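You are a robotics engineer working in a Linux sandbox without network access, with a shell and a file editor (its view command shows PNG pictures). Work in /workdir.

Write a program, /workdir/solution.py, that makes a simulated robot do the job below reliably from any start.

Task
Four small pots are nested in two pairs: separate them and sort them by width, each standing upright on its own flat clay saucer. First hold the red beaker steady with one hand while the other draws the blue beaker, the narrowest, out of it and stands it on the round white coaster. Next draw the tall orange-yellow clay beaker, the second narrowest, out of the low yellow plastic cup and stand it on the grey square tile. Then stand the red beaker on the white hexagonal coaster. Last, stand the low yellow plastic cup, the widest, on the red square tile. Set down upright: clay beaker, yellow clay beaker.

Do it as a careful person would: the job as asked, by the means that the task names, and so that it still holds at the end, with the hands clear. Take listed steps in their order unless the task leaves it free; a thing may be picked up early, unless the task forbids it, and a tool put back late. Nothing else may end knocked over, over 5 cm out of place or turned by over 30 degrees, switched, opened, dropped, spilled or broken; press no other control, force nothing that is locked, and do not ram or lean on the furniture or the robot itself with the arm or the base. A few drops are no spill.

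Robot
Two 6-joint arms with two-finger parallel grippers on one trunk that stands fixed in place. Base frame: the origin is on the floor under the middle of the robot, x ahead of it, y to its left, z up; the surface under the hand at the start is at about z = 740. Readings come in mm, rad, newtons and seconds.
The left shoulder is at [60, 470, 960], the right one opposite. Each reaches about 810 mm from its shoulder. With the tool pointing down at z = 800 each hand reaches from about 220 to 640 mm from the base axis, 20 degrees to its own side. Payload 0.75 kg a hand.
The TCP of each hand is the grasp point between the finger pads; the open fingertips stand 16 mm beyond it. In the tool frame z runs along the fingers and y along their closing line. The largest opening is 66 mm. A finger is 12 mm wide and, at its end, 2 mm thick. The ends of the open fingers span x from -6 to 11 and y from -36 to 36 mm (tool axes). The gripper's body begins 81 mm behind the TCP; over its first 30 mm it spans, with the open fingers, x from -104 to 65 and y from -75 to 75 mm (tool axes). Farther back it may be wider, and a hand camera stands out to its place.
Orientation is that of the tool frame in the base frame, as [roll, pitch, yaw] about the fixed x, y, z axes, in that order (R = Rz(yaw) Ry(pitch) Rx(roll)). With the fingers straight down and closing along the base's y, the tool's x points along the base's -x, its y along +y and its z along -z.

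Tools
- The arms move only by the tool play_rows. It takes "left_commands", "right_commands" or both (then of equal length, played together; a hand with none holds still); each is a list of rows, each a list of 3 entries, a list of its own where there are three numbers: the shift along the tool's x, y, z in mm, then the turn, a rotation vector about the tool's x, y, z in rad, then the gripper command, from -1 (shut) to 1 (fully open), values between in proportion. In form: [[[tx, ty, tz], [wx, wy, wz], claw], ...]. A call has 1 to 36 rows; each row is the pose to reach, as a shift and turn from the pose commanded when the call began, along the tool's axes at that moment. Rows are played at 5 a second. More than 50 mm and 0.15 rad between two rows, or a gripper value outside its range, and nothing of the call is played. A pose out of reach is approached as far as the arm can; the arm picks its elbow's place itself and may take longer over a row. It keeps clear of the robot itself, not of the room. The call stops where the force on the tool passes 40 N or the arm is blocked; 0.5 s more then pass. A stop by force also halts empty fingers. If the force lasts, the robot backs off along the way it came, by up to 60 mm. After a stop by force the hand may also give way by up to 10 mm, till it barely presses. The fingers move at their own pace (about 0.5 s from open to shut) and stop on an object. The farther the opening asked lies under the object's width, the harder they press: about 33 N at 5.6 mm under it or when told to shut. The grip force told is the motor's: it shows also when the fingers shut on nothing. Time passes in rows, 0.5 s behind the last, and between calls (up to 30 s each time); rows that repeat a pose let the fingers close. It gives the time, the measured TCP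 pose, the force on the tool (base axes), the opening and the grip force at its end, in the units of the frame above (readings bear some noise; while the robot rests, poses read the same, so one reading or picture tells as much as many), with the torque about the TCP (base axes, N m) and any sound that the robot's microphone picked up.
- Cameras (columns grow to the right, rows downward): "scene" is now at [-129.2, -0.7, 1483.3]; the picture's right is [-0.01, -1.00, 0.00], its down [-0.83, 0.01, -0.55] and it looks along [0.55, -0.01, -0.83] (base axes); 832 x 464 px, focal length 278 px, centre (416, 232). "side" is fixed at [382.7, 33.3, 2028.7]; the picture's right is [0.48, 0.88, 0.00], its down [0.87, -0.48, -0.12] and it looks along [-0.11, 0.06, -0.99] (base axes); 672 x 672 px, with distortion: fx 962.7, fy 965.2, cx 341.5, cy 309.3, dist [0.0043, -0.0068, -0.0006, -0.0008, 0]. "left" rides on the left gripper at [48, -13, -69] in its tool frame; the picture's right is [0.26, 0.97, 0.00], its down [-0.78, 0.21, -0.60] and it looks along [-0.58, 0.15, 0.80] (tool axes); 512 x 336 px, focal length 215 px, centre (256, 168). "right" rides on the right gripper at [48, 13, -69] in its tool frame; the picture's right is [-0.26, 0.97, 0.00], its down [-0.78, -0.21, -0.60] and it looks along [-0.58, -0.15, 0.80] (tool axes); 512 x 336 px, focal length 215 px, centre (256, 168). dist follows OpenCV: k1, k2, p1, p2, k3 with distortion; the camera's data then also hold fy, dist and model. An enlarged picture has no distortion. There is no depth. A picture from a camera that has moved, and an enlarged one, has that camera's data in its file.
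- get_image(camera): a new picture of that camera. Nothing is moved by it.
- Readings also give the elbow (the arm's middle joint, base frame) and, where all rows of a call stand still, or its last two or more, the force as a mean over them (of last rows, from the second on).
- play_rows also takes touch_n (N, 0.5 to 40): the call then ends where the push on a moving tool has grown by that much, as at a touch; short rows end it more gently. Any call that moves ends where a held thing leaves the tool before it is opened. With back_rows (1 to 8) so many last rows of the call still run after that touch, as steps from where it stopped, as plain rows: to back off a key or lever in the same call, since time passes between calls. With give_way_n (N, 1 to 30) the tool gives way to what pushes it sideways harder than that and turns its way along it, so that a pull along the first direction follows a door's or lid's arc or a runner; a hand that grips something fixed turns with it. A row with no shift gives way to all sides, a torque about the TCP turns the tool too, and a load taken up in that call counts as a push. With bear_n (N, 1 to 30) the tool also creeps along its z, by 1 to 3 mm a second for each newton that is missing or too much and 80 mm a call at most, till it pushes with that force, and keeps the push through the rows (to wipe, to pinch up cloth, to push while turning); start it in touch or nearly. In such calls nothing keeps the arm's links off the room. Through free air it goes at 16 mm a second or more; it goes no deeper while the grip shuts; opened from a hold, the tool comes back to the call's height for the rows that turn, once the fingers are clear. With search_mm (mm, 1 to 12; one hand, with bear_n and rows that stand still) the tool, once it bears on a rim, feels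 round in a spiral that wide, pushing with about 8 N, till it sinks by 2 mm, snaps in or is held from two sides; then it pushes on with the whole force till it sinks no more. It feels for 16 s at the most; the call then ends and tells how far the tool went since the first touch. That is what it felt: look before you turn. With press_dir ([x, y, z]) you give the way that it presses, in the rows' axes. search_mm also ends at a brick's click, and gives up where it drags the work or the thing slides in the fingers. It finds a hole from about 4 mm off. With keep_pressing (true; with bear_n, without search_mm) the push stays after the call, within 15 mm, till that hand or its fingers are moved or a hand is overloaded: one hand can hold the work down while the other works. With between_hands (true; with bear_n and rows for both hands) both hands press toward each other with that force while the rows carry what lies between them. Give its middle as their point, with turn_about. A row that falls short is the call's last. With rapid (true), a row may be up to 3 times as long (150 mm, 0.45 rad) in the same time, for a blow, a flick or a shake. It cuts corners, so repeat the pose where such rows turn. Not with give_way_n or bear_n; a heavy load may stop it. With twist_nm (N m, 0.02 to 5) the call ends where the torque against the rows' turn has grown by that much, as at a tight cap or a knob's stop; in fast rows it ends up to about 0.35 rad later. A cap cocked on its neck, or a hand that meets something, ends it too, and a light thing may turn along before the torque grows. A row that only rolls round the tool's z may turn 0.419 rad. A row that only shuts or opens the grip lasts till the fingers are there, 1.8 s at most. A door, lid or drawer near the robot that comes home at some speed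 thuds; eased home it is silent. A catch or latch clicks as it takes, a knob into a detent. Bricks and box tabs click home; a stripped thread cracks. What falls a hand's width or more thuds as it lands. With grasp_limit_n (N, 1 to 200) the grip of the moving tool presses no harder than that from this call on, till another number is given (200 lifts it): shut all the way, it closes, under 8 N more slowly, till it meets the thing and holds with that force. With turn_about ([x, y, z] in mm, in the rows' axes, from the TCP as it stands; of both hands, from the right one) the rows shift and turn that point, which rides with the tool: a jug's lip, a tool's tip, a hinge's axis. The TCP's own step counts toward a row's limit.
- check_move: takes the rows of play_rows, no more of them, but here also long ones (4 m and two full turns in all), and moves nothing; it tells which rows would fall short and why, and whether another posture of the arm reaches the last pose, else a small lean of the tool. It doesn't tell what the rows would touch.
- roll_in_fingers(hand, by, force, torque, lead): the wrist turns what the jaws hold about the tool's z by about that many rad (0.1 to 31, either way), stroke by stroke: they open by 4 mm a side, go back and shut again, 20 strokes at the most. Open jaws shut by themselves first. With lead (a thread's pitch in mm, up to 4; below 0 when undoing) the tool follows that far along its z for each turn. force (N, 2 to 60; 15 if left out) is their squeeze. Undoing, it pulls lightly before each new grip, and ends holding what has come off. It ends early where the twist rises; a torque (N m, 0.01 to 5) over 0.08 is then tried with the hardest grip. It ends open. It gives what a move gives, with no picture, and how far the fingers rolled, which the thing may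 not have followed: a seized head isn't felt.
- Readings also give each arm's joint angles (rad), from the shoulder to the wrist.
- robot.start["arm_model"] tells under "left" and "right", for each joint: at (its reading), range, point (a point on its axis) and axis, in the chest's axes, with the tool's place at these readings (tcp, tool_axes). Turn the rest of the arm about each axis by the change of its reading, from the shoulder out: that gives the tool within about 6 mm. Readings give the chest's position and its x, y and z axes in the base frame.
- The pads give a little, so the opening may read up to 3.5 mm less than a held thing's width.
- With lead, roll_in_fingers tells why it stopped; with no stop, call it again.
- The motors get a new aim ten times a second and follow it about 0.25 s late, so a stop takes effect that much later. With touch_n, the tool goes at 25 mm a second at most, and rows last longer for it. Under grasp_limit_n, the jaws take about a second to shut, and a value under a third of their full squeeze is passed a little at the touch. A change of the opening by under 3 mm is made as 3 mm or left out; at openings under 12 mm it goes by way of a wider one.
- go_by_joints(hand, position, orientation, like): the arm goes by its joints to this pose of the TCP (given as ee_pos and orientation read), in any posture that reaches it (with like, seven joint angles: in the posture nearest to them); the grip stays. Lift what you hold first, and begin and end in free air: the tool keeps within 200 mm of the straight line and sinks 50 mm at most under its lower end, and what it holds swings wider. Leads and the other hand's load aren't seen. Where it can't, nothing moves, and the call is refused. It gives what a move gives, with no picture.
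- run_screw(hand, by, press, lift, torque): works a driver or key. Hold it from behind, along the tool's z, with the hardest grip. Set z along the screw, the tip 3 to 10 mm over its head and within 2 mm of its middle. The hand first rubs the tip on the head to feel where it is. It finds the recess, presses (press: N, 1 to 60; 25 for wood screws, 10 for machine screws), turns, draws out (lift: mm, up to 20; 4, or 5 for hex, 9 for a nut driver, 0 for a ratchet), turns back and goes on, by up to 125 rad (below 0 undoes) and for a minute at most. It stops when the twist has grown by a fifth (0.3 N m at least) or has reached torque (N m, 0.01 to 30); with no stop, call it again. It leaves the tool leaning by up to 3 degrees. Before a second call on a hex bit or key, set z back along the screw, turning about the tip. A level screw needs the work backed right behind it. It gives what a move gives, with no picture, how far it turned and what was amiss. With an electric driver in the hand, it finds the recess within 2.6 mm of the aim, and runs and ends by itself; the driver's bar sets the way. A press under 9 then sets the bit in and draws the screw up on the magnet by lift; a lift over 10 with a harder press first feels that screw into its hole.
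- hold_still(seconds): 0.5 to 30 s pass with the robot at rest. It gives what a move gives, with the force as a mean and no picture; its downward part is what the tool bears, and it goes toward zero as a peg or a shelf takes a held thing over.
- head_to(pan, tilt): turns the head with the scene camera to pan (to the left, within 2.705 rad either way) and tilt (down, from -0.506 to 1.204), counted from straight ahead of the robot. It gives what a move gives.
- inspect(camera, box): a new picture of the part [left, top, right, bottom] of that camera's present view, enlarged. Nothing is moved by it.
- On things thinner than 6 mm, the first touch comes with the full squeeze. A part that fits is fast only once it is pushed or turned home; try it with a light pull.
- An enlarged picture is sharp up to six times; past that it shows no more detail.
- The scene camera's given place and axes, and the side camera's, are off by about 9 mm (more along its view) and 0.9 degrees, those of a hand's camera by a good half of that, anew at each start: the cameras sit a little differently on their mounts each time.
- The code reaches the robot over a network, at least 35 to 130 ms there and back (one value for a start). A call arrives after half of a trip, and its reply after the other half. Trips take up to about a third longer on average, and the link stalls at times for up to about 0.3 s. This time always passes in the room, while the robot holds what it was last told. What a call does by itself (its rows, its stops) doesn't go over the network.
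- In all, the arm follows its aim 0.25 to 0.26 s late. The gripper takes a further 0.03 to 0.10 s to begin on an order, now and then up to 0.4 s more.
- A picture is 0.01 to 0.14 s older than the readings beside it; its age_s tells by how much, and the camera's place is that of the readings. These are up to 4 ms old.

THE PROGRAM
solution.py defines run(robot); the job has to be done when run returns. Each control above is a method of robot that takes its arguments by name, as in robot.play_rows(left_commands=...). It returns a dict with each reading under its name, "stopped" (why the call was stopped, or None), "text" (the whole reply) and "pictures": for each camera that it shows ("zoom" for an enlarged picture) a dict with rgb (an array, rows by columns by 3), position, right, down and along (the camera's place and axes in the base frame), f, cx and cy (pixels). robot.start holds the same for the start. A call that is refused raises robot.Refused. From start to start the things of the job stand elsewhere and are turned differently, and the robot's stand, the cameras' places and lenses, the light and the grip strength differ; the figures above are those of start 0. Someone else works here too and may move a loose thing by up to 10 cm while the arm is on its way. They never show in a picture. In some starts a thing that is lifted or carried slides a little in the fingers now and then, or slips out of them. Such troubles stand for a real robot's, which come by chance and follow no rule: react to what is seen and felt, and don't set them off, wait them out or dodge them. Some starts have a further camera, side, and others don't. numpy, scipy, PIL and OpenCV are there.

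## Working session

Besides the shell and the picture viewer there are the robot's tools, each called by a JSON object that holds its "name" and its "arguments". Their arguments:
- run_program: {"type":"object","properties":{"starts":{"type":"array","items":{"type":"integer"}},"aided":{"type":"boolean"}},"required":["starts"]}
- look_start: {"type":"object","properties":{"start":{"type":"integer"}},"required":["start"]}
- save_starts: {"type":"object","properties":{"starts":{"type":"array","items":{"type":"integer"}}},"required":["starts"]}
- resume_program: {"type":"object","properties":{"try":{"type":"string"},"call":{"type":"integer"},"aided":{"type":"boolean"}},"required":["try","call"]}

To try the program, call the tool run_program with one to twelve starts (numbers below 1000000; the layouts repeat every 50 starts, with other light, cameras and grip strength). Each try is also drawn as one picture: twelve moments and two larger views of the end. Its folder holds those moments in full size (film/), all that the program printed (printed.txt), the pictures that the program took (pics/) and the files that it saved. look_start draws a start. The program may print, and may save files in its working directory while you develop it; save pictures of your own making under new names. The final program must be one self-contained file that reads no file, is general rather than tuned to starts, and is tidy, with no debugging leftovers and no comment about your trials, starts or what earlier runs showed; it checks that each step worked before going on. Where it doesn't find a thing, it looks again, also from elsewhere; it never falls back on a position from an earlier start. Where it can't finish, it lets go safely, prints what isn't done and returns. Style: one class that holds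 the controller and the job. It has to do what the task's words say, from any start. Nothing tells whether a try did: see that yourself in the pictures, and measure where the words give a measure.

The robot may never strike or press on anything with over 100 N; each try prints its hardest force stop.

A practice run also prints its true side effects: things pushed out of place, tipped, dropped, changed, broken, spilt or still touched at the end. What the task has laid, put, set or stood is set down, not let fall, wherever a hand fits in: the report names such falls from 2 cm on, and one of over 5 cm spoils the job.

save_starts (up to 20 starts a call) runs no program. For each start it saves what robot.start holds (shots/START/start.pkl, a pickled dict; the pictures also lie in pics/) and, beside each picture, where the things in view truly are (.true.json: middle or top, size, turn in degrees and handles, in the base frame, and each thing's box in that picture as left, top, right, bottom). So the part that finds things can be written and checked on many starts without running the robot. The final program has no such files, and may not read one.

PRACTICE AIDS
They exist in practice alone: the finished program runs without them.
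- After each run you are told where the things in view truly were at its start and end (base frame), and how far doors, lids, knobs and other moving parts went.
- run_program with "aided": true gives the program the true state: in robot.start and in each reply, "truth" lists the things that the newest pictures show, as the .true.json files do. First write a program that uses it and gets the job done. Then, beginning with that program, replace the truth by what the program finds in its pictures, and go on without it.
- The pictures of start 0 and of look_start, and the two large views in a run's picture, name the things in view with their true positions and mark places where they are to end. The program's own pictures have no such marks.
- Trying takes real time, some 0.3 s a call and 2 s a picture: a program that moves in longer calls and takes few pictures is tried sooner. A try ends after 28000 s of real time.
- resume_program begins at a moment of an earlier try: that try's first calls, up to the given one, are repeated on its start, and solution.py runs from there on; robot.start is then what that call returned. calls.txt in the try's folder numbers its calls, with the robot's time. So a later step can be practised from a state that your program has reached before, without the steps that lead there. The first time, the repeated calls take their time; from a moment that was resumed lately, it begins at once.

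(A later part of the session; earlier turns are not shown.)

{"name": "run_program", "arguments": {"starts": [40,41,42,43,44,45,46,47,48,49]}}

```text
start 40: the program ran to its end; ended at 327 s after 232 calls; force stops 0; side effects: none; picture: runs/030_start40/film.png
truly, at the start (base frame, mm): red clay beaker middle [269.0, 190.0, 767.0], turned -90.0 degrees; blue clay beaker middle [270.0, 190.0, 781.0], turned -90.0 degrees; round clay coaster middle [287.0, 354.0, 743.0], turned 73.0 degrees; yellow clay beaker middle [270.0, -10.0, 775.0], turned -90.0 degrees; damp clay tile middle [363.0, -108.0, 743.0], turned -7.0 degrees; hexagonal clay coaster middle [372.0, 138.0, 743.0], turned -117.0 degrees; yellow slip cup middle [270.0, -10.0, 756.0], turned -90.0 degrees; red clay ornament middle [259.0, 94.0, 743.0], turned 41.0 degrees; dry clay vase middle [505.0, 30.0, 780.0], turned -90.0 degrees; wheel speed dial middle [545.0, 330.0, 794.0], turned to 0.0 degrees (shut 0.0, open 120.0); lump of soft clay middle [520.0, -215.0, 766.0]; wheel head middle [650.0, 330.0, 838.0], turned to 0.0 degrees (shut 0.0, open 180.0); kitchen scale tare button middle [484.0, 485.0, 759.0], slid to -0.0 (shut 0.0, open 2.0); unpainted clay star middle [598.0, 24.0, 752.0], turned -90.0 degrees; ware board middle [545.0, 105.0, 744.0], turned -90.0 degrees; canvas board middle [545.0, -220.0, 746.0], turned -90.0 degrees
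truly, at the end (base frame, mm): red clay beaker middle [374.0, 138.0, 773.0], turned -59.0 degrees; blue clay beaker middle [286.0, 354.0, 782.0], turned -110.0 degrees; round clay coaster middle [287.0, 354.0, 743.0], turned 73.0 degrees; yellow clay beaker middle [364.0, -109.0, 778.0], turned -110.0 degrees; damp clay tile middle [363.0, -108.0, 743.0], turned -7.0 degrees; hexagonal clay coaster middle [372.0, 138.0, 743.0], turned -117.0 degrees; yellow slip cup middle [260.0, 92.0, 763.0], turned -83.0 degrees; red clay ornament middle [259.0, 94.0, 743.0], turned 41.0 degrees; kitchen scale tare button middle [484.0, 485.0, 759.0], slid to -0.0 (shut 0.0, open 2.0); wheel speed dial middle [545.0, 330.0, 794.0], turned to 0.0 degrees (shut 0.0, open 120.0); sanding sponge middle [543.0, -577.0, 753.0]; kitchen scale middle [570.0, 540.0, 749.0], turned -90.0 degrees; lump of soft clay middle [520.0, -215.0, 766.0]; wheel head middle [650.0, 330.0, 838.0], turned to 0.0 degrees (shut 0.0, open 180.0); mini pottery wheel middle [620.0, 330.0, 787.0], turned -90.0 degrees; canvas board middle [545.0, -220.0, 746.0], turned -90.0 degrees
truly, parts that move: wheel speed dial turns from 0 (shut) to 120 (open) degrees: 0 at the start, 0 to 0 on the way, 0 at the end; wheel head turns from 0 (shut) to 180 (open) degrees: 0 at the start, 0 to 0 on the way, 0 at the end; kitchen scale tare button slides from 0 (shut) to 2 (open) mm: -0 at the start, -0 to -0 on the way, -0 at the end

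start 41: the program ran to its end; ended at 422 s after 307 calls; force stops 0; side effects: none; picture: runs/030_start41/film.png
truly, at the start (base frame, mm): red clay beaker middle [369.0, 140.0, 767.0], turned -90.0 degrees; blue clay beaker middle [370.0, 139.0, 781.0], turned -90.0 degrees; round clay coaster middle [369.0, 278.0, 743.0], turned -177.0 degrees; yellow clay beaker middle [370.0, -60.0, 775.0], turned -90.0 degrees; damp clay tile middle [419.0, -198.0, 743.0], turned -93.0 degrees; hexagonal clay coaster middle [502.0, 112.0, 743.0], turned 111.0 degrees; yellow slip cup middle [370.0, -60.0, 756.0], turned -90.0 degrees; red clay ornament middle [447.0, -39.0, 743.0], turned -4.0 degrees; dry clay vase middle [605.0, -20.0, 780.0], turned -90.0 degrees; lump of soft clay middle [620.0, -266.0, 766.0]
truly, at the end (base frame, mm): red clay beaker middle [499.0, 113.0, 773.0], turned -104.0 degrees; blue clay beaker middle [368.0, 277.0, 782.0], turned -113.0 degrees; round clay coaster middle [369.0, 278.0, 743.0], turned -177.0 degrees; yellow clay beaker middle [418.0, -198.0, 778.0], turned -124.0 degrees; damp clay tile middle [419.0, -198.0, 743.0], turned -93.0 degrees; hexagonal clay coaster middle [502.0, 112.0, 743.0], turned 111.0 degrees; yellow slip cup middle [449.0, -42.0, 763.0], turned -57.0 degrees; red clay ornament middle [447.0, -39.0, 743.0], turned -4.0 degrees; kitchen scale tare button middle [584.0, 435.0, 759.0], slid to -0.0 (shut 0.0, open 2.0); wheel speed dial middle [645.0, 280.0, 794.0], turned to 0.0 degrees (shut 0.0, open 120.0); lump of soft clay middle [620.0, -266.0, 766.0]; kitchen scale middle [670.0, 490.0, 749.0], turned -90.0 degrees; canvas board middle [645.0, -270.0, 746.0], turned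 -90.0 degrees; sanding sponge middle [642.0, -628.0, 753.0]
truly, parts that move: wheel speed dial turns from 0 (shut) to 120 (open) degrees: 0 at the start, 0 to 0 on the way, 0 at the end; kitchen scale tare button slides from 0 (shut) to 2 (open) mm: -0 at the start, -0 to -0 on the way, -0 at the end; wheel head turns from 0 (shut) to 180 (open) degrees: 0 at the start, 0 to 0 on the way, 0 at the end; top drawer slides from 0 (shut) to 304 (open) mm: 0 at the start, 0 to 0 on the way, 0 at the end
the right arm was stopped: stopped in row 6 (right hand): the held thing left the tool; the commanded pose is now the measured one
the red beaker is no longer where it was

start 42: the program ran to its end; ended at 374 s after 243 calls; force stops 0; side effects: none; picture: runs/030_start42/film.png
truly, at the start (base frame, mm): red clay beaker middle [319.0, 140.0, 767.0], turned -90.0 degrees; blue clay beaker middle [320.0, 140.0, 781.0], turned -90.0 degrees; round clay coaster middle [382.0, 257.0, 743.0], turned -14.0 degrees; yellow clay beaker middle [320.0, -60.0, 775.0], turned -90.0 degrees; damp clay tile middle [282.0, -159.0, 743.0], turned -159.0 degrees; hexagonal clay coaster middle [322.0, 47.0, 743.0], turned 164.0 degrees; yellow slip cup middle [320.0, -60.0, 756.0], turned -90.0 degrees; red clay ornament middle [434.0, 11.0, 743.0], turned 65.0 degrees; wheel speed dial middle [595.0, 280.0, 794.0], turned to 0.0 degrees (shut 0.0, open 120.0); dry clay vase middle [555.0, -20.0, 780.0], turned -90.0 degrees; damp clay cup middle [640.0, 135.0, 774.0], turned -90.0 degrees; ware board middle [595.0, 55.0, 744.0], turned -90.0 degrees; wheel head middle [700.0, 280.0, 838.0], turned to 0.0 degrees (shut 0.0, open 180.0); kitchen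 scale tare button middle [534.0, 435.0, 759.0], slid to -0.0 (shut 0.0, open 2.0); mini pottery wheel middle [670.0, 280.0, 787.0], turned -90.0 degrees; damp clay bowl middle [642.0, 50.0, 762.0], turned -90.0 degrees
truly, at the end (base frame, mm): red clay beaker middle [322.0, 47.0, 773.0], turned -88.0 degrees; blue clay beaker middle [382.0, 258.0, 782.0], turned -101.0 degrees; round clay coaster middle [382.0, 257.0, 743.0], turned -14.0 degrees; yellow clay beaker middle [282.0, -158.0, 778.0], turned -101.0 degrees; damp clay tile middle [282.0, -159.0, 743.0], turned -160.0 degrees; hexagonal clay coaster middle [322.0, 47.0, 743.0], turned 164.0 degrees; yellow slip cup middle [435.0, 12.0, 763.0], turned -171.0 degrees; red clay ornament middle [434.0, 11.0, 743.0], turned 65.0 degrees; kitchen scale tare button middle [534.0, 435.0, 759.0], slid to -0.0 (shut 0.0, open 2.0); lump of soft clay middle [570.0, -265.0, 766.0]; wheel speed dial middle [595.0, 280.0, 794.0], turned to 0.0 degrees (shut 0.0, open 120.0); kitchen scale middle [620.0, 490.0, 749.0], turned -90.0 degrees; canvas board middle [595.0, -270.0, 746.0], turned -90.0 degrees; sanding sponge middle [593.0, -627.0, 753.0]; clay roller middle [655.0, -270.0, 765.0], turned -90.0 degrees; wheel head middle [700.0, 280.0, 838.0], turned to 0.0 degrees (shut 0.0, open 180.0)
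truly, parts that move: wheel speed dial turns from 0 (shut) to 120 (open) degrees: 0 at the start, 0 to 0 on the way, 0 at the end; wheel head turns from 0 (shut) to 180 (open) degrees: 0 at the start, 0 to 0 on the way, 0 at the end; kitchen scale tare button slides from 0 (shut) to 2 (open) mm: -0 at the start, -0 to -0 on the way, -0 at the end; top drawer slides from 0 (shut) to 304 (open) mm: 0 at the start, 0 to 0 on the way, 0 at the end
the red beaker is no longer where it was

start 43: the program ran to its end; ended at 327 s after 237 calls; force stops 0; side effects: none; picture: runs/030_start43/film.png
truly, at the start (base frame, mm): red clay beaker middle [319.0, 190.0, 767.0], turned -90.0 degrees; blue clay beaker middle [320.0, 189.0, 781.0], turned -90.0 degrees; round clay coaster middle [416.0, 192.0, 743.0], turned 84.0 degrees; yellow clay beaker middle [320.0, -10.0, 775.0], turned -90.0 degrees; damp clay tile middle [427.0, -113.0, 743.0], turned -39.0 degrees; hexagonal clay coaster middle [299.0, 97.0, 743.0], turned -157.0 degrees; yellow slip cup middle [320.0, -10.0, 756.0], turned -90.0 degrees; red clay ornament middle [439.0, 54.0, 743.0], turned -60.0 degrees; wheel speed dial middle [595.0, 330.0, 794.0], turned to 0.0 degrees (shut 0.0, open 120.0); dry clay vase middle [555.0, 30.0, 780.0], turned -90.0 degrees; damp clay cup middle [640.0, 185.0, 774.0], turned -90.0 degrees; lump of soft clay middle [570.0, -216.0, 766.0]; ware board middle [595.0, 105.0, 744.0], turned -90.0 degrees; wheel head middle [700.0, 330.0, 838.0], turned to 0.0 degrees (shut 0.0, open 180.0); damp clay bowl middle [642.0, 100.0, 762.0], turned -90.0 degrees; mini pottery wheel middle [670.0, 330.0, 787.0], turned -90.0 degrees
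truly, at the end (base frame, mm): red clay beaker middle [297.0, 98.0, 773.0], turned -113.0 degrees; blue clay beaker middle [415.0, 194.0, 782.0], turned -110.0 degrees; round clay coaster middle [416.0, 192.0, 743.0], turned 84.0 degrees; yellow clay beaker middle [426.0, -113.0, 778.0], turned -116.0 degrees; damp clay tile middle [427.0, -113.0, 743.0], turned -39.0 degrees; hexagonal clay coaster middle [299.0, 97.0, 743.0], turned -157.0 degrees; yellow slip cup middle [440.0, 55.0, 763.0], turned -126.0 degrees; red clay ornament middle [439.0, 54.0, 743.0], turned -60.0 degrees; kitchen scale tare button middle [534.0, 485.0, 759.0], slid to -0.0 (shut 0.0, open 2.0); wheel speed dial middle [595.0, 330.0, 794.0], turned to 0.0 degrees (shut 0.0, open 120.0); sanding sponge middle [592.0, -578.0, 753.0]; lump of soft clay middle [570.0, -216.0, 766.0]; kitchen scale middle [620.0, 540.0, 749.0], turned -90.0 degrees; wheel head middle [700.0, 330.0, 838.0], turned to 0.0 degrees (shut 0.0, open 180.0); canvas board middle [595.0, -220.0, 746.0], turned -90.0 degrees; mini pottery wheel middle [670.0, 330.0, 787.0], turned -90.0 degrees
truly, parts that move: wheel speed dial turns from 0 (shut) to 120 (open) degrees: 0 at the start, 0 to 0 on the way, 0 at the end; wheel head turns from 0 (shut) to 180 (open) degrees: 0 at the start, 0 to 0 on the way, 0 at the end; kitchen scale tare button slides from 0 (shut) to 2 (open) mm: -0 at the start, -0 to -0 on the way, -0 at the end; top drawer slides from 0 (shut) to 304 (open) mm: 0 at the start, 0 to 0 on the way, 0 at the end

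start 44: the program ran to its end; ended at 331 s after 235 calls; force stops 0; side effects: none; picture: runs/030_start44/film.png
truly, at the start (base frame, mm): red clay beaker middle [319.0, 90.0, 767.0], turned -90.0 degrees; blue clay beaker middle [320.0, 89.0, 781.0], turned -90.0 degrees; round clay coaster middle [433.0, 224.0, 743.0], turned 102.0 degrees; yellow clay beaker middle [320.0, -110.0, 775.0], turned -90.0 degrees; damp clay tile middle [386.0, -221.0, 743.0], turned 52.0 degrees; hexagonal clay coaster middle [411.0, 67.0, 743.0], turned -4.0 degrees; yellow slip cup middle [320.0, -110.0, 756.0], turned -90.0 degrees; red clay ornament middle [467.0, -61.0, 743.0], turned -61.0 degrees; dry clay vase middle [555.0, -70.0, 780.0], turned -90.0 degrees; lump of soft clay middle [570.0, -316.0, 766.0]
truly, at the end (base frame, mm): red clay beaker middle [410.0, 66.0, 773.0], turned -110.0 degrees; blue clay beaker middle [432.0, 224.0, 782.0], turned -70.0 degrees; round clay coaster middle [433.0, 224.0, 743.0], turned 102.0 degrees; yellow clay beaker middle [387.0, -221.0, 778.0], turned -100.0 degrees; damp clay tile middle [386.0, -221.0, 743.0], turned 52.0 degrees; hexagonal clay coaster middle [411.0, 67.0, 743.0], turned -4.0 degrees; yellow slip cup middle [471.0, -60.0, 763.0], turned -80.0 degrees; red clay ornament middle [467.0, -61.0, 743.0], turned -61.0 degrees; kitchen scale tare button middle [534.0, 385.0, 759.0], slid to -0.0 (shut 0.0, open 2.0); lump of soft clay middle [570.0, -316.0, 766.0]; canvas board middle [595.0, -320.0, 746.0], turned -90.0 degrees; kitchen scale middle [620.0, 440.0, 749.0], turned -90.0 degrees; wheel speed dial middle [595.0, 230.0, 794.0], turned to 0.0 degrees (shut 0.0, open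 120.0); clay roller middle [655.0, -320.0, 765.0], turned -90.0 degrees; sanding sponge middle [592.0, -678.0, 753.0]; wheel head middle [700.0, 230.0, 838.0], turned to 0.0 degrees (shut 0.0, open 180.0)
truly, parts that move: wheel speed dial turns from 0 (shut) to 120 (open) degrees: 0 at the start, 0 to 0 on the way, 0 at the end; wheel head turns from 0 (shut) to 180 (open) degrees: 0 at the start, 0 to 0 on the way, 0 at the end; kitchen scale tare button slides from 0 (shut) to 2 (open) mm: -0 at the start, -0 to -0 on the way, -0 at the end

start 45: the program ran to its end; ended at 374 s after 253 calls; force stops 0; side effects: none; picture: runs/030_start45/film.png
truly, at the start (base frame, mm): red clay beaker middle [269.0, 140.0, 767.0], turned -90.0 degrees; blue clay beaker middle [270.0, 139.0, 781.0], turned -90.0 degrees; round clay coaster middle [267.0, 300.0, 743.0], turned -110.0 degrees; yellow clay beaker middle [270.0, -60.0, 775.0], turned -90.0 degrees; damp clay tile middle [367.0, -205.0, 743.0], turned 179.0 degrees; hexagonal clay coaster middle [357.0, 121.0, 743.0], turned 72.0 degrees; yellow slip cup middle [270.0, -60.0, 756.0], turned -90.0 degrees; red clay ornament middle [418.0, -9.0, 743.0], turned 82.0 degrees; dry clay vase middle [505.0, -20.0, 780.0], turned -90.0 degrees; wheel speed dial middle [545.0, 280.0, 794.0], turned to 0.0 degrees (shut 0.0, open 120.0); ware board middle [545.0, 55.0, 744.0], turned -90.0 degrees; lump of soft clay middle [520.0, -266.0, 766.0]; unpainted clay star middle [598.0, -26.0, 752.0], turned -90.0 degrees; wheel head middle [650.0, 280.0, 838.0], turned to 0.0 degrees (shut 0.0, open 180.0); damp clay bowl middle [592.0, 50.0, 762.0], turned -90.0 degrees; kitchen scale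 tare button middle [484.0, 435.0, 759.0], slid to -0.0 (shut 0.0, open 2.0)
truly, at the end (base frame, mm): red clay beaker middle [356.0, 122.0, 773.0], turned -108.0 degrees; blue clay beaker middle [268.0, 300.0, 782.0], turned -119.0 degrees; round clay coaster middle [267.0, 300.0, 743.0], turned -110.0 degrees; yellow clay beaker middle [366.0, -204.0, 778.0], turned -105.0 degrees; damp clay tile middle [367.0, -205.0, 743.0], turned 179.0 degrees; hexagonal clay coaster middle [357.0, 121.0, 743.0], turned 72.0 degrees; yellow slip cup middle [420.0, -10.0, 763.0], turned 0.0 degrees; red clay ornament middle [418.0, -9.0, 743.0], turned 82.0 degrees; kitchen scale tare button middle [484.0, 435.0, 759.0], slid to -0.0 (shut 0.0, open 2.0); wheel speed dial middle [545.0, 280.0, 794.0], turned to 0.0 degrees (shut 0.0, open 120.0); lump of soft clay middle [520.0, -266.0, 766.0]; kitchen scale middle [570.0, 490.0, 749.0], turned -90.0 degrees; canvas board middle [545.0, -270.0, 746.0], turned -90.0 degrees; sanding sponge middle [542.0, -628.0, 753.0]; wheel head middle [650.0, 280.0, 838.0], turned to 0.0 degrees (shut 0.0, open 180.0); clay roller middle [605.0, -270.0, 765.0], turned -90.0 degrees
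truly, parts that move: wheel speed dial turns from 0 (shut) to 120 (open) degrees: 0 at the start, 0 to 0 on the way, 0 at the end; wheel head turns from 0 (shut) to 180 (open) degrees: 0 at the start, 0 to 0 on the way, 0 at the end; kitchen scale tare button slides from 0 (shut) to 2 (open) mm: -0 at the start, -0 to -0 on the way, -0 at the end; top drawer slides from 0 (shut) to 304 (open) mm: 0 at the start, 0 to 0 on the way, 0 at the end

start 46: the program ran to its end; ended at 340 s after 236 calls; force stops 0; side effects: none; picture: runs/030_start46/film.png
truly, at the start (base frame, mm): red clay beaker middle [269.0, 140.0, 767.0], turned -90.0 degrees; blue clay beaker middle [270.0, 140.0, 781.0], turned -90.0 degrees; round clay coaster middle [274.0, 302.0, 743.0], turned 29.0 degrees; yellow clay beaker middle [270.0, -60.0, 775.0], turned -90.0 degrees; damp clay tile middle [269.0, -227.0, 743.0], turned -29.0 degrees; hexagonal clay coaster middle [276.0, 36.0, 743.0], turned 42.0 degrees; yellow slip cup middle [270.0, -60.0, 756.0], turned -90.0 degrees; red clay ornament middle [375.0, 40.0, 743.0], turned 3.0 degrees; dry clay vase middle [505.0, -20.0, 780.0], turned -90.0 degrees; wheel speed dial middle [545.0, 280.0, 794.0], turned to 0.0 degrees (shut 0.0, open 120.0); lump of soft clay middle [520.0, -265.0, 766.0]; wheel head middle [650.0, 280.0, 838.0], turned to 0.0 degrees (shut 0.0, open 180.0); kitchen scale tare button middle [484.0, 435.0, 759.0], slid to -0.0 (shut 0.0, open 2.0); unpainted clay star middle [598.0, -26.0, 752.0], turned -90.0 degrees; canvas board middle [545.0, -270.0, 746.0], turned -90.0 degrees; ware board middle [545.0, 55.0, 744.0], turned -90.0 degrees
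truly, at the end (base frame, mm): red clay beaker middle [276.0, 37.0, 773.0], turned -101.0 degrees; blue clay beaker middle [275.0, 302.0, 782.0], turned -121.0 degrees; round clay coaster middle [274.0, 302.0, 743.0], turned 28.0 degrees; yellow clay beaker middle [269.0, -228.0, 778.0], turned -100.0 degrees; damp clay tile middle [269.0, -227.0, 743.0], turned -29.0 degrees; hexagonal clay coaster middle [276.0, 36.0, 743.0], turned 42.0 degrees; yellow slip cup middle [376.0, 38.0, 763.0], turned -119.0 degrees; red clay ornament middle [375.0, 40.0, 743.0], turned 3.0 degrees; kitchen scale tare button middle [484.0, 435.0, 759.0], slid to -0.0 (shut 0.0, open 2.0); wheel speed dial middle [545.0, 280.0, 794.0], turned to 0.0 degrees (shut 0.0, open 120.0); lump of soft clay middle [520.0, -265.0, 766.0]; kitchen scale middle [570.0, 490.0, 749.0], turned -90.0 degrees; canvas board middle [545.0, -270.0, 746.0], turned -90.0 degrees; sanding sponge middle [543.0, -627.0, 753.0]; wheel head middle [650.0, 280.0, 838.0], turned to 0.0 degrees (shut 0.0, open 180.0); mini pottery wheel middle [620.0, 280.0, 787.0], turned -90.0 degrees
truly, parts that move: wheel speed dial turns from 0 (shut) to 120 (open) degrees: 0 at the start, 0 to 0 on the way, 0 at the end; wheel head turns from 0 (shut) to 180 (open) degrees: 0 at the start, 0 to 0 on the way, 0 at the end; kitchen scale tare button slides from 0 (shut) to 2 (open) mm: -0 at the start, -0 to -0 on the way, -0 at the end
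the red beaker is no longer where it was

start 47: the program ran to its end; ended at 353 s after 253 calls; force stops 0; side effects: none; picture: runs/030_start47/film.png
truly, at the start (base frame, mm): red clay beaker middle [369.0, 190.0, 767.0], turned -90.0 degrees; blue clay beaker middle [370.0, 189.0, 781.0], turned -90.0 degrees; round clay coaster middle [471.0, 332.0, 743.0], turned 150.0 degrees; yellow clay beaker middle [370.0, -10.0, 775.0], turned -90.0 degrees; damp clay tile middle [422.0, -152.0, 743.0], turned 48.0 degrees; hexagonal clay coaster middle [453.0, 156.0, 743.0], turned 9.0 degrees; yellow slip cup middle [370.0, -10.0, 756.0], turned -90.0 degrees; red clay ornament middle [507.0, 51.0, 743.0], turned -58.0 degrees; dry clay vase middle [605.0, 30.0, 780.0], turned -90.0 degrees; wheel speed dial middle [645.0, 330.0, 794.0], turned to 0.0 degrees (shut 0.0, open 120.0)
truly, at the end (base frame, mm): red clay beaker middle [454.0, 156.0, 773.0], turned -79.0 degrees; blue clay beaker middle [471.0, 331.0, 782.0], turned -40.0 degrees; round clay coaster middle [471.0, 332.0, 743.0], turned 150.0 degrees; yellow clay beaker middle [421.0, -152.0, 778.0], turned -110.0 degrees; damp clay tile middle [422.0, -152.0, 743.0], turned 48.0 degrees; hexagonal clay coaster middle [453.0, 156.0, 743.0], turned 9.0 degrees; yellow slip cup middle [511.0, 49.0, 763.0], turned -90.0 degrees; red clay ornament middle [507.0, 51.0, 743.0], turned -58.0 degrees; kitchen scale tare button middle [584.0, 485.0, 759.0], slid to -0.0 (shut 0.0, open 2.0); wheel speed dial middle [645.0, 330.0, 794.0], turned to 0.0 degrees (shut 0.0, open 120.0); sanding sponge middle [642.0, -578.0, 753.0]; lump of soft clay middle [620.0, -216.0, 766.0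]; kitchen scale middle [670.0, 540.0, 749.0], turned -90.0 degrees
truly, parts that move: wheel speed dial turns from 0 (shut) to 120 (open) degrees: 0 at the start, 0 to 0 on the way, 0 at the end; kitchen scale tare button slides from 0 (shut) to 2 (open) mm: -0 at the start, -0 to -0 on the way, -0 at the end; wheel head turns from 0 (shut) to 180 (open) degrees: 0 at the start, 0 to 0 on the way, 0 at the end; top drawer slides from 0 (shut) to 304 (open) mm: 0 at the start, 0 to 0 on the way, 0 at the end

start 48: the program ran to its end; ended at 344 s after 238 calls; force stops 0; side effects: none; picture: runs/030_start48/film.png
truly, at the start (base frame, mm): red clay beaker middle [319.0, 90.0, 767.0], turned -90.0 degrees; blue clay beaker middle [320.0, 90.0, 781.0], turned -90.0 degrees; round clay coaster middle [404.0, 201.0, 743.0], turned -75.0 degrees; yellow clay beaker middle [320.0, -110.0, 775.0], turned -90.0 degrees; damp clay tile middle [527.0, -166.0, 743.0], turned -171.0 degrees; hexagonal clay coaster middle [441.0, 83.0, 743.0], turned 98.0 degrees; yellow slip cup middle [320.0, -110.0, 756.0], turned -90.0 degrees; red clay ornament middle [444.0, -82.0, 743.0], turned 95.0 degrees; wheel speed dial middle [595.0, 230.0, 794.0], turned to 0.0 degrees (shut 0.0, open 120.0); dry clay vase middle [555.0, -70.0, 780.0], turned -90.0 degrees; damp clay cup middle [640.0, 85.0, 774.0], turned -90.0 degrees; lump of soft clay middle [570.0, -315.0, 766.0]; kitchen scale tare button middle [534.0, 385.0, 759.0], slid to -0.0 (shut 0.0, open 2.0); ware board middle [595.0, 5.0, 744.0], turned -90.0 degrees; wheel head middle [700.0, 230.0, 838.0], turned to 0.0 degrees (shut 0.0, open 180.0); mini pottery wheel middle [670.0,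 230.0, 787.0], turned -90.0 degrees
truly, at the end (base frame, mm): red clay beaker middle [440.0, 81.0, 773.0], turned -121.0 degrees; blue clay beaker middle [404.0, 202.0, 782.0], turned -101.0 degrees; round clay coaster middle [404.0, 201.0, 743.0], turned -75.0 degrees; yellow clay beaker middle [526.0, -166.0, 778.0], turned -100.0 degrees; damp clay tile middle [527.0, -166.0, 743.0], turned -171.0 degrees; hexagonal clay coaster middle [441.0, 83.0, 743.0], turned 98.0 degrees; yellow slip cup middle [445.0, -82.0, 763.0], turned -130.0 degrees; red clay ornament middle [444.0, -82.0, 743.0], turned 95.0 degrees; kitchen scale tare button middle [534.0, 385.0, 759.0], slid to -0.0 (shut 0.0, open 2.0); lump of soft clay middle [570.0, -315.0, 766.0]; kitchen scale middle [620.0, 440.0, 749.0], turned -90.0 degrees; canvas board middle [595.0, -320.0, 746.0], turned -90.0 degrees; wheel speed dial middle [595.0, 230.0, 794.0], turned to 0.0 degrees (shut 0.0, open 120.0); clay roller middle [655.0, -320.0, 765.0], turned -90.0 degrees; sanding sponge middle [593.0, -677.0, 753.0]; wheel head middle [700.0, 230.0, 838.0], turned to 0.0 degrees (shut 0.0, open 180.0)
truly, parts that move: wheel speed dial turns from 0 (shut) to 120 (open) degrees: 0 at the start, 0 to 0 on the way, 0 at the end; kitchen scale tare button slides from 0 (shut) to 2 (open) mm: -0 at the start, -0 to -0 on the way, -0 at the end; wheel head turns from 0 (shut) to 180 (open) degrees: 0 at the start, 0 to 0 on the way, 0 at the end

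start 49: the program ran to its end; ended at 325 s after 231 calls; force stops 0; side effects: none; picture: runs/030_start49/film.png
truly, at the start (base frame, mm): red clay beaker middle [319.0, 140.0, 767.0], turned -90.0 degrees; blue clay beaker middle [320.0, 139.0, 781.0], turned -90.0 degrees; round clay coaster middle [293.0, 243.0, 743.0], turned -179.0 degrees; yellow clay beaker middle [320.0, -60.0, 775.0], turned -90.0 degrees; damp clay tile middle [447.0, -214.0, 743.0], turned -48.0 degrees; hexagonal clay coaster middle [457.0, 127.0, 743.0], turned 108.0 degrees; yellow slip cup middle [320.0, -60.0, 756.0], turned -90.0 degrees; red clay ornament middle [297.0, 28.0, 743.0], turned 111.0 degrees; wheel speed dial middle [595.0, 280.0, 794.0], turned to 0.0 degrees (shut 0.0, open 120.0); kitchen scale tare button middle [534.0, 435.0, 759.0], slid to -0.0 (shut 0.0, open 2.0); wheel head middle [700.0, 280.0, 838.0], turned to 0.0 degrees (shut 0.0, open 180.0); dry clay vase middle [555.0, -20.0, 780.0], turned -90.0 degrees; mini pottery wheel middle [670.0, 280.0, 787.0], turned -90.0 degrees; damp clay cup middle [640.0, 135.0, 774.0], turned -90.0 degrees; lump of soft clay middle [570.0, -266.0, 766.0]; kitchen scale middle [620.0, 490.0, 749.0], turned -90.0 degrees
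truly, at the end (base frame, mm): red clay beaker middle [456.0, 128.0, 773.0], turned -130.0 degrees; blue clay beaker middle [292.0, 242.0, 782.0], turned -131.0 degrees; round clay coaster middle [293.0, 243.0, 743.0], turned -179.0 degrees; yellow clay beaker middle [445.0, -214.0, 778.0], turned -100.0 degrees; damp clay tile middle [447.0, -214.0, 743.0], turned -48.0 degrees; hexagonal clay coaster middle [457.0, 127.0, 743.0], turned 108.0 degrees; yellow slip cup middle [295.0, 30.0, 763.0], turned -91.0 degrees; red clay ornament middle [297.0, 28.0, 743.0], turned 111.0 degrees; kitchen scale tare button middle [534.0, 435.0, 759.0], slid to -0.0 (shut 0.0, open 2.0); wheel speed dial middle [595.0, 280.0, 794.0], turned to 0.0 degrees (shut 0.0, open 120.0); lump of soft clay middle [570.0, -266.0, 766.0]; kitchen scale middle [620.0, 490.0, 749.0], turned -90.0 degrees; canvas board middle [595.0, -270.0, 746.0], turned -90.0 degrees; sanding sponge middle [592.0, -628.0, 753.0]; wheel head middle [700.0, 280.0, 838.0], turned to 0.0 degrees (shut 0.0, open 180.0); clay roller middle [655.0, -270.0, 765.0], turned -90.0 degrees
truly, parts that move: wheel speed dial turns from 0 (shut) to 120 (open) degrees: 0 at the start, 0 to 0 on the way, 0 at the end; kitchen scale tare button slides from 0 (shut) to 2 (open) mm: -0 at the start, -0 to -0 on the way, -0 at the end; wheel head turns from 0 (shut) to 180 (open) degrees: 0 at the start, 0 to 0 on the way, 0 at the end; top drawer slides from 0 (shut) to 304 (open) mm: 0 at the start, 0 to 0 on the way, 0 at the end
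```

View /workdir/runs/030_start41/film.png

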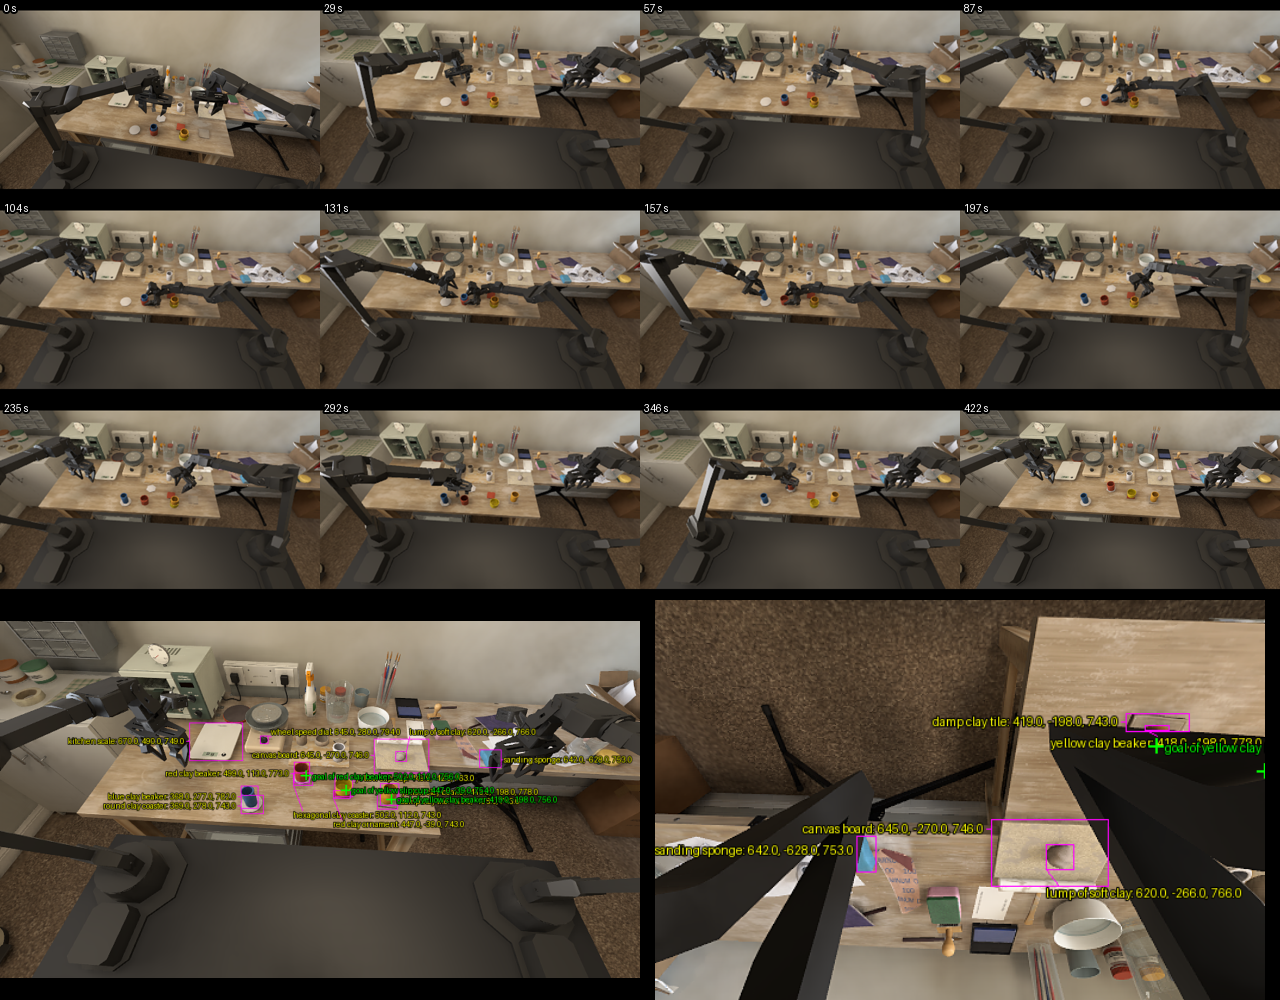

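```bash
cd /workdir; ls runs/030_start41 runs/030_start41/film; ls runs/030_start41/pics | head -8; ls runs/030_start41/pics | wc -l; for s in 41 42 46; do cat runs/030_start$s/printed.txt; done; head -5 runs/030_start41/calls.txt | cut -c1-200; grep -n -i "left the tool\|stopp" runs/030_start*/calls.txt | cut -c1-220
```

```text
runs/030_start41:
calls.txt
film
film.png
pics
printed.txt
solution.py

runs/030_start41/film:
00_0s.png
01_29s.png
02_57s.png
03_87s.png
04_104s.png
05_131s.png
06_157s.png
07_197s.png
08_235s.png
09_292s.png
10_346s.png
11_422s.png
000_left.json
000_left.png
000_right.json
000_right.png
000_scene.json
000_scene.png
000_side.json
000_side.png
280
the right arm was stopped: stopped in row 6 (right hand): the held thing left the tool; the commanded pose is now the measured one
the red beaker is no longer where it was
the red beaker is no longer where it was
the red beaker is no longer where it was
1 4.4 s play_rows
2 8.6 s play_rows
3 9.7 s head_to
4 9.8 s get_image
5 9.8 s inspect
```

```bash
cd /workdir && cat > t50.py <<'EOF'
import glob,json,cv2,numpy as np
tiles=[]
for s in range(40,50):
    f=sorted(glob.glob(f'runs/030_start{s}/film/*.png'))[-1]; im=cv2.imread(f); h,w=im.shape[:2]
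    c=im[int(.30*h):int(.68*h),int(.28*w):int(.74*w)]; c=cv2.resize(c,(640,295),interpolation=cv2.INTER_CUBIC)
    cv2.putText(c,str(s),(5,25),0,.9,(255,255,255),2); tiles.append(c)
cv2.imwrite('v/ends.png',np.vstack([np.hstack(tiles[i:i+2]) for i in range(0,10,2)]))
EOF
python3 t50.py; ls runs/030_start41/pics | grep png | tr '\n' ' ' | cut -c1-1500; echo; grep -n "inspect" runs/030_start41/calls.txt | awk '{print $1,$2}' | tr '\n' ';' | cut -c1-1500
```

```text
000_left.png 000_right.png 000_scene.png 000_side.png 005_scene.png 006_zoom.png 007_zoom.png 008_zoom.png 009_zoom.png 011_left.png 014_left.png 016_left.png 019_left.png 021_left.png 025_right.png 028_right.png 030_right.png 033_right.png 036_zoom.png 037_zoom.png 038_zoom.png 039_zoom.png 042_right.png 043_zoom.png 048_right.png 049_zoom.png 060_right.png 061_zoom.png 072_right.png 073_zoom.png 081_left.png 082_zoom.png 089_left.png 090_zoom.png 103_left.png 104_zoom.png 110_left.png 111_zoom.png 113_left.png 114_zoom.png 116_left.png 117_zoom.png 120_left.png 121_zoom.png 124_left.png 125_zoom.png 128_left.png 129_zoom.png 140_zoom.png 141_zoom.png 142_zoom.png 143_zoom.png 145_right.png 146_zoom.png 150_right.png 151_zoom.png 154_right.png 155_zoom.png 161_right.png 162_zoom.png 167_right.png 168_zoom.png 173_zoom.png 174_zoom.png 175_zoom.png 176_zoom.png 179_right.png 180_zoom.png 183_right.png 184_zoom.png 189_right.png 190_zoom.png 194_right.png 195_zoom.png 202_right.png 203_zoom.png 206_right.png 207_zoom.png 209_right.png 210_zoom.png 213_right.png 214_zoom.png 217_right.png 218_zoom.png 224_zoom.png 225_zoom.png 226_zoom.png 227_zoom.png 230_left.png 231_zoom.png 236_left.png 237_zoom.png 239_zoom.png 240_zoom.png 241_zoom.png 242_zoom.png 245_left.png 246_zoom.png 250_left.png 251_zoom.png 256_left.png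 257_zoom.png 261_left.png 262_zoom.png 264_left.png 265_zoom.png 267_left.png 268_zoom.png 270_left.png 271_zoom.png 274_left.png 275_zoom.png 284_left.png 285_zo

5:5 9.8;6:6 9.9;7:7 10.0;8:8 10.0;29:29 62.8;30:30 62.8;31:31 62.9;32:32 63.0;35:35 75.8;40:40 81.9;50:50 93.9;60:60 105.9;67:67 117.2;74:74 125.2;86:86 140.1;92:92 146.3;95:95 148.8;98:98 152.3;101:101 157.2;105:105 161.0;109:109 164.3;117:117 186.2;118:118 186.3;119:119 186.4;120:120 186.4;123:123 195.1;127:127 199.0;131:131 203.2;137:137 209.4;143:143 215.8;147:147 226.7;148:148 226.7;149:149 226.8;150:150 226.8;153:153 235.7;157:157 239.7;163:163 246.6;167:167 250.2;175:175 259.3;178:178 262.4;181:181 267.2;185:185 271.1;189:189 274.4;194:194 285.9;195:195 285.9;196:196 286.0;197:197 286.0;200:200 292.4;206:206 299.6;208:208 304.3;209:209 304.4;210:210 304.4;211:211 304.5;214:214 311.5;219:219 317.2;225:225 324.2;229:229 327.8;232:232 330.1;235:235 332.7;238:238 337.1;242:242 341.3;251:251 351.5;257:257 363.9;258:258 363.9;259:259 364.0;260:260 364.0;263:263 372.4;266:266 375.6;272:272 382.3;276:276 385.8;280:280 389.5;283:283 392.2;286:286 396.3;293:293 404.3;298:298 408.9;304:304 422.1;305:305 422.1;306:306 422.2;307:307 422.2;
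```

View /workdir/v/ends.png

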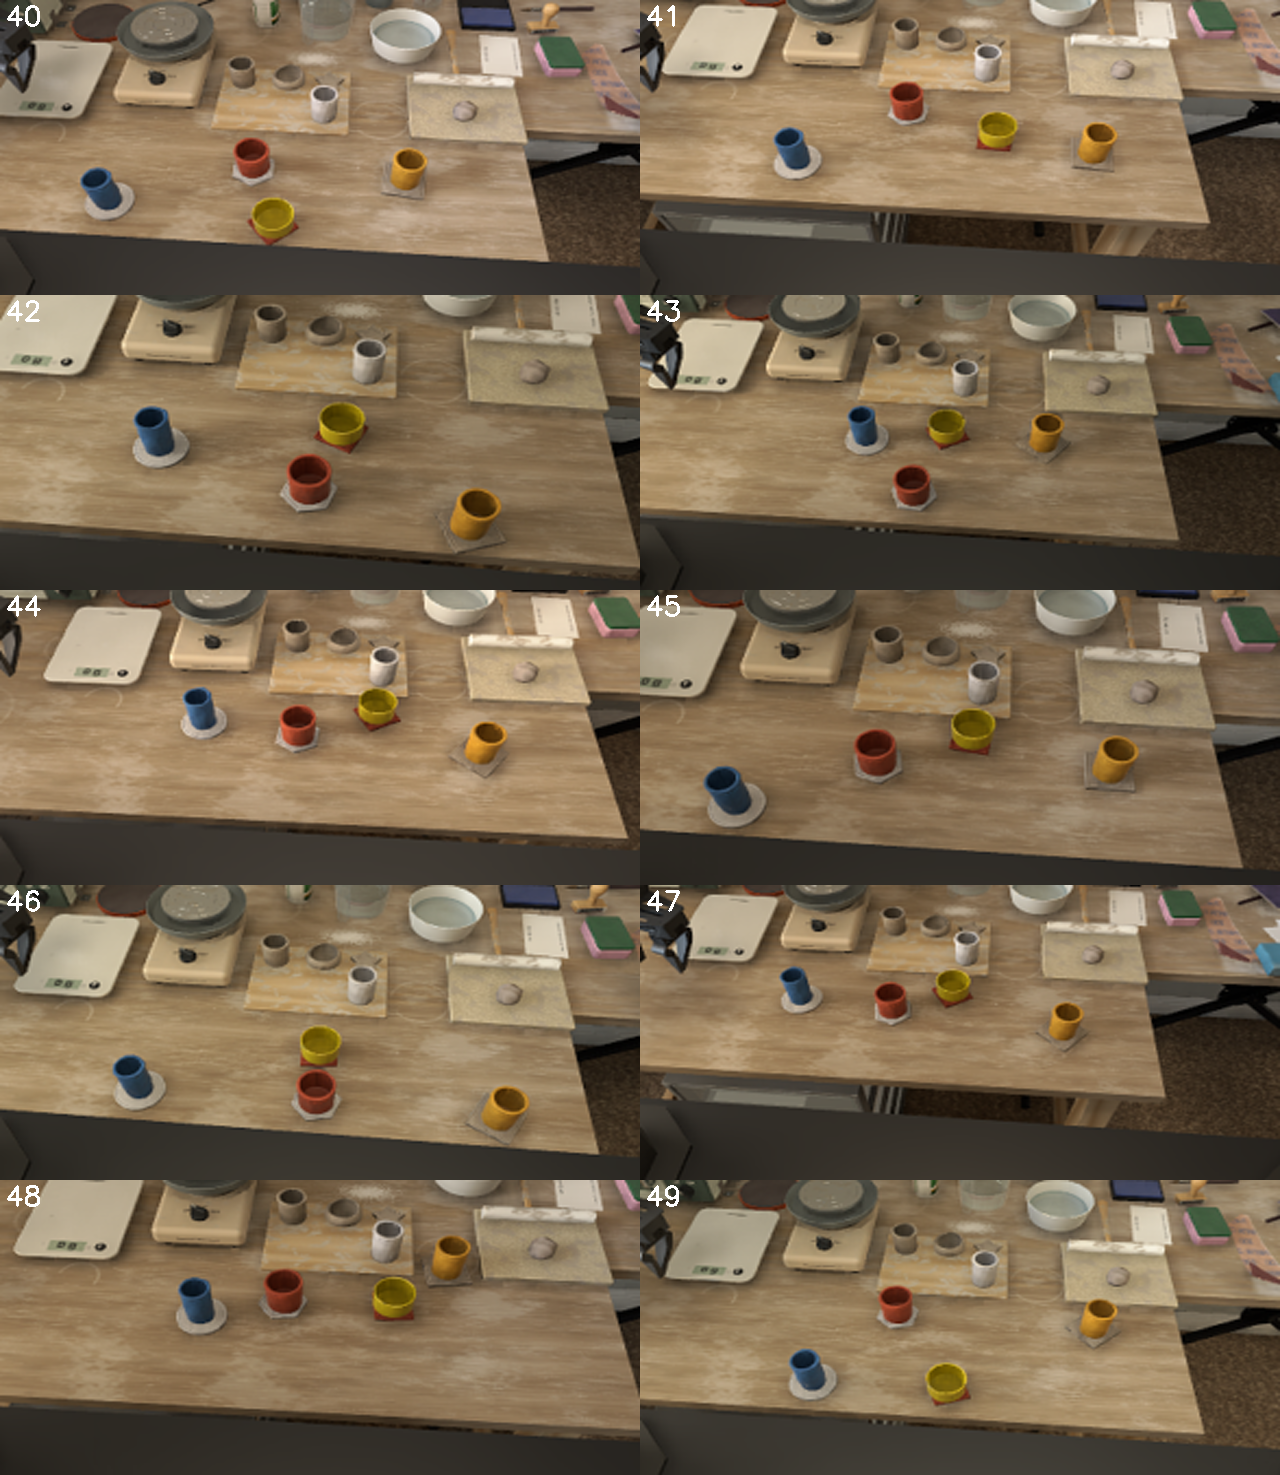

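```bash
cd /workdir && cat > t51.py <<'EOF'
import glob,cv2,numpy as np,os
def surveys(s):
    z=sorted(int(os.path.basename(f)[:3]) for f in glob.glob(f'runs/030_start{s}/pics/*_zoom.png'))
    return z,[n for n in z if n+1 in z and n+2 in z and n+3 in z]
def tile(s,n):
    c=cv2.resize(cv2.imread(f'runs/030_start{s}/pics/{n:03d}_zoom.png'),(320,200)); cv2.putText(c,f'{s}/{n}',(3,18),0,.6,(255,255,255),2); return c
rows=[]
for s in (41,42,46):
    z,sv=surveys(s); print(s,sv,[ [n for n in z if a+3<n<b] for a,b in zip(sv,sv[1:])])
rows.append([tile(41,n) for n in (162,168,180,184)])
rows.append([tile(41,n) for n in (231,237,246,251)])
for s in (42,46):
    z,sv=surveys(s); segs=[[n for n in z if a+3<n<b] for a,b in zip(sv,sv[1:])]
    k=next(i for i in range(1,len(segs)) if len(segs[i])<5); seg=segs[k]
    ns=([sv[k]+1]+seg)[-2:]+segs[k+1][:2]; rows.append([tile(s,n) for n in ns])
cv2.imwrite('v/tr.png',np.vstack([np.hstack(r) for r in rows]))
EOF
python3 t51.py
```

```text
41 [6, 36, 140, 173, 224, 239, 341] [[], [43, 49, 61, 73, 82, 90, 104, 111, 114, 117, 121, 125, 129], [146, 151, 155, 162, 168], [180, 184, 190, 195, 203, 207, 210, 214, 218], [231, 237], [246, 251, 257, 262, 265, 268, 271, 275, 285, 291, 293, 294, 295, 298, 301, 307, 312, 316, 319, 322, 329, 335]]
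42 [6, 34, 115, 161, 178, 224, 274] [[], [41, 46, 53, 63, 69, 75, 79, 84, 88, 92, 95, 101, 104], [122, 125, 131, 137, 140, 144, 147, 151, 155], [169, 173], [185, 189, 193, 199, 202, 205, 208, 214, 217], [231, 234, 242, 245, 248, 251, 255, 258, 267]]
46 [6, 34, 111, 153, 169, 218, 266] [[], [41, 44, 49, 56, 68, 72, 77, 82, 85, 89, 92, 97, 100], [118, 121, 125, 129, 134, 137, 141, 144, 147], [160, 164], [176, 180, 185, 192, 195, 198, 201, 205, 211], [225, 233, 236, 241, 244, 247, 250, 254, 260]]
```

View /workdir/v/tr.png

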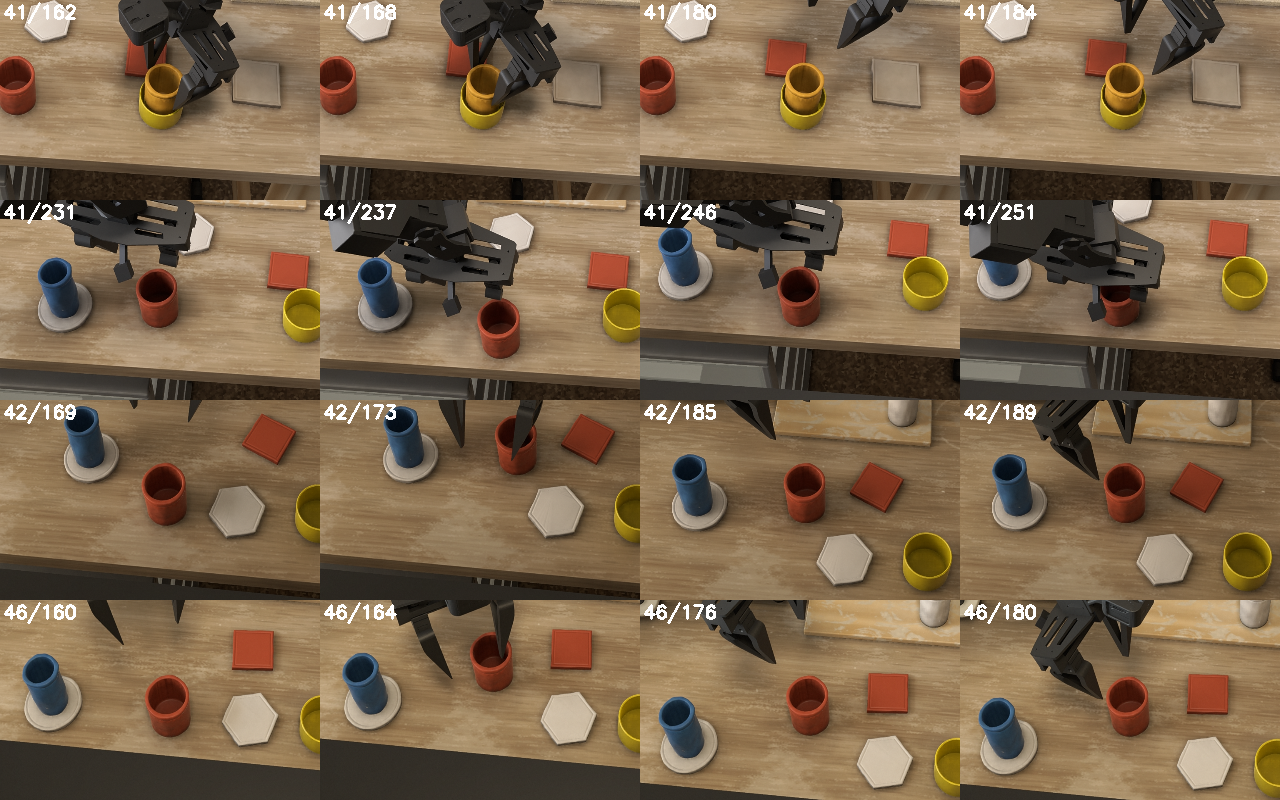

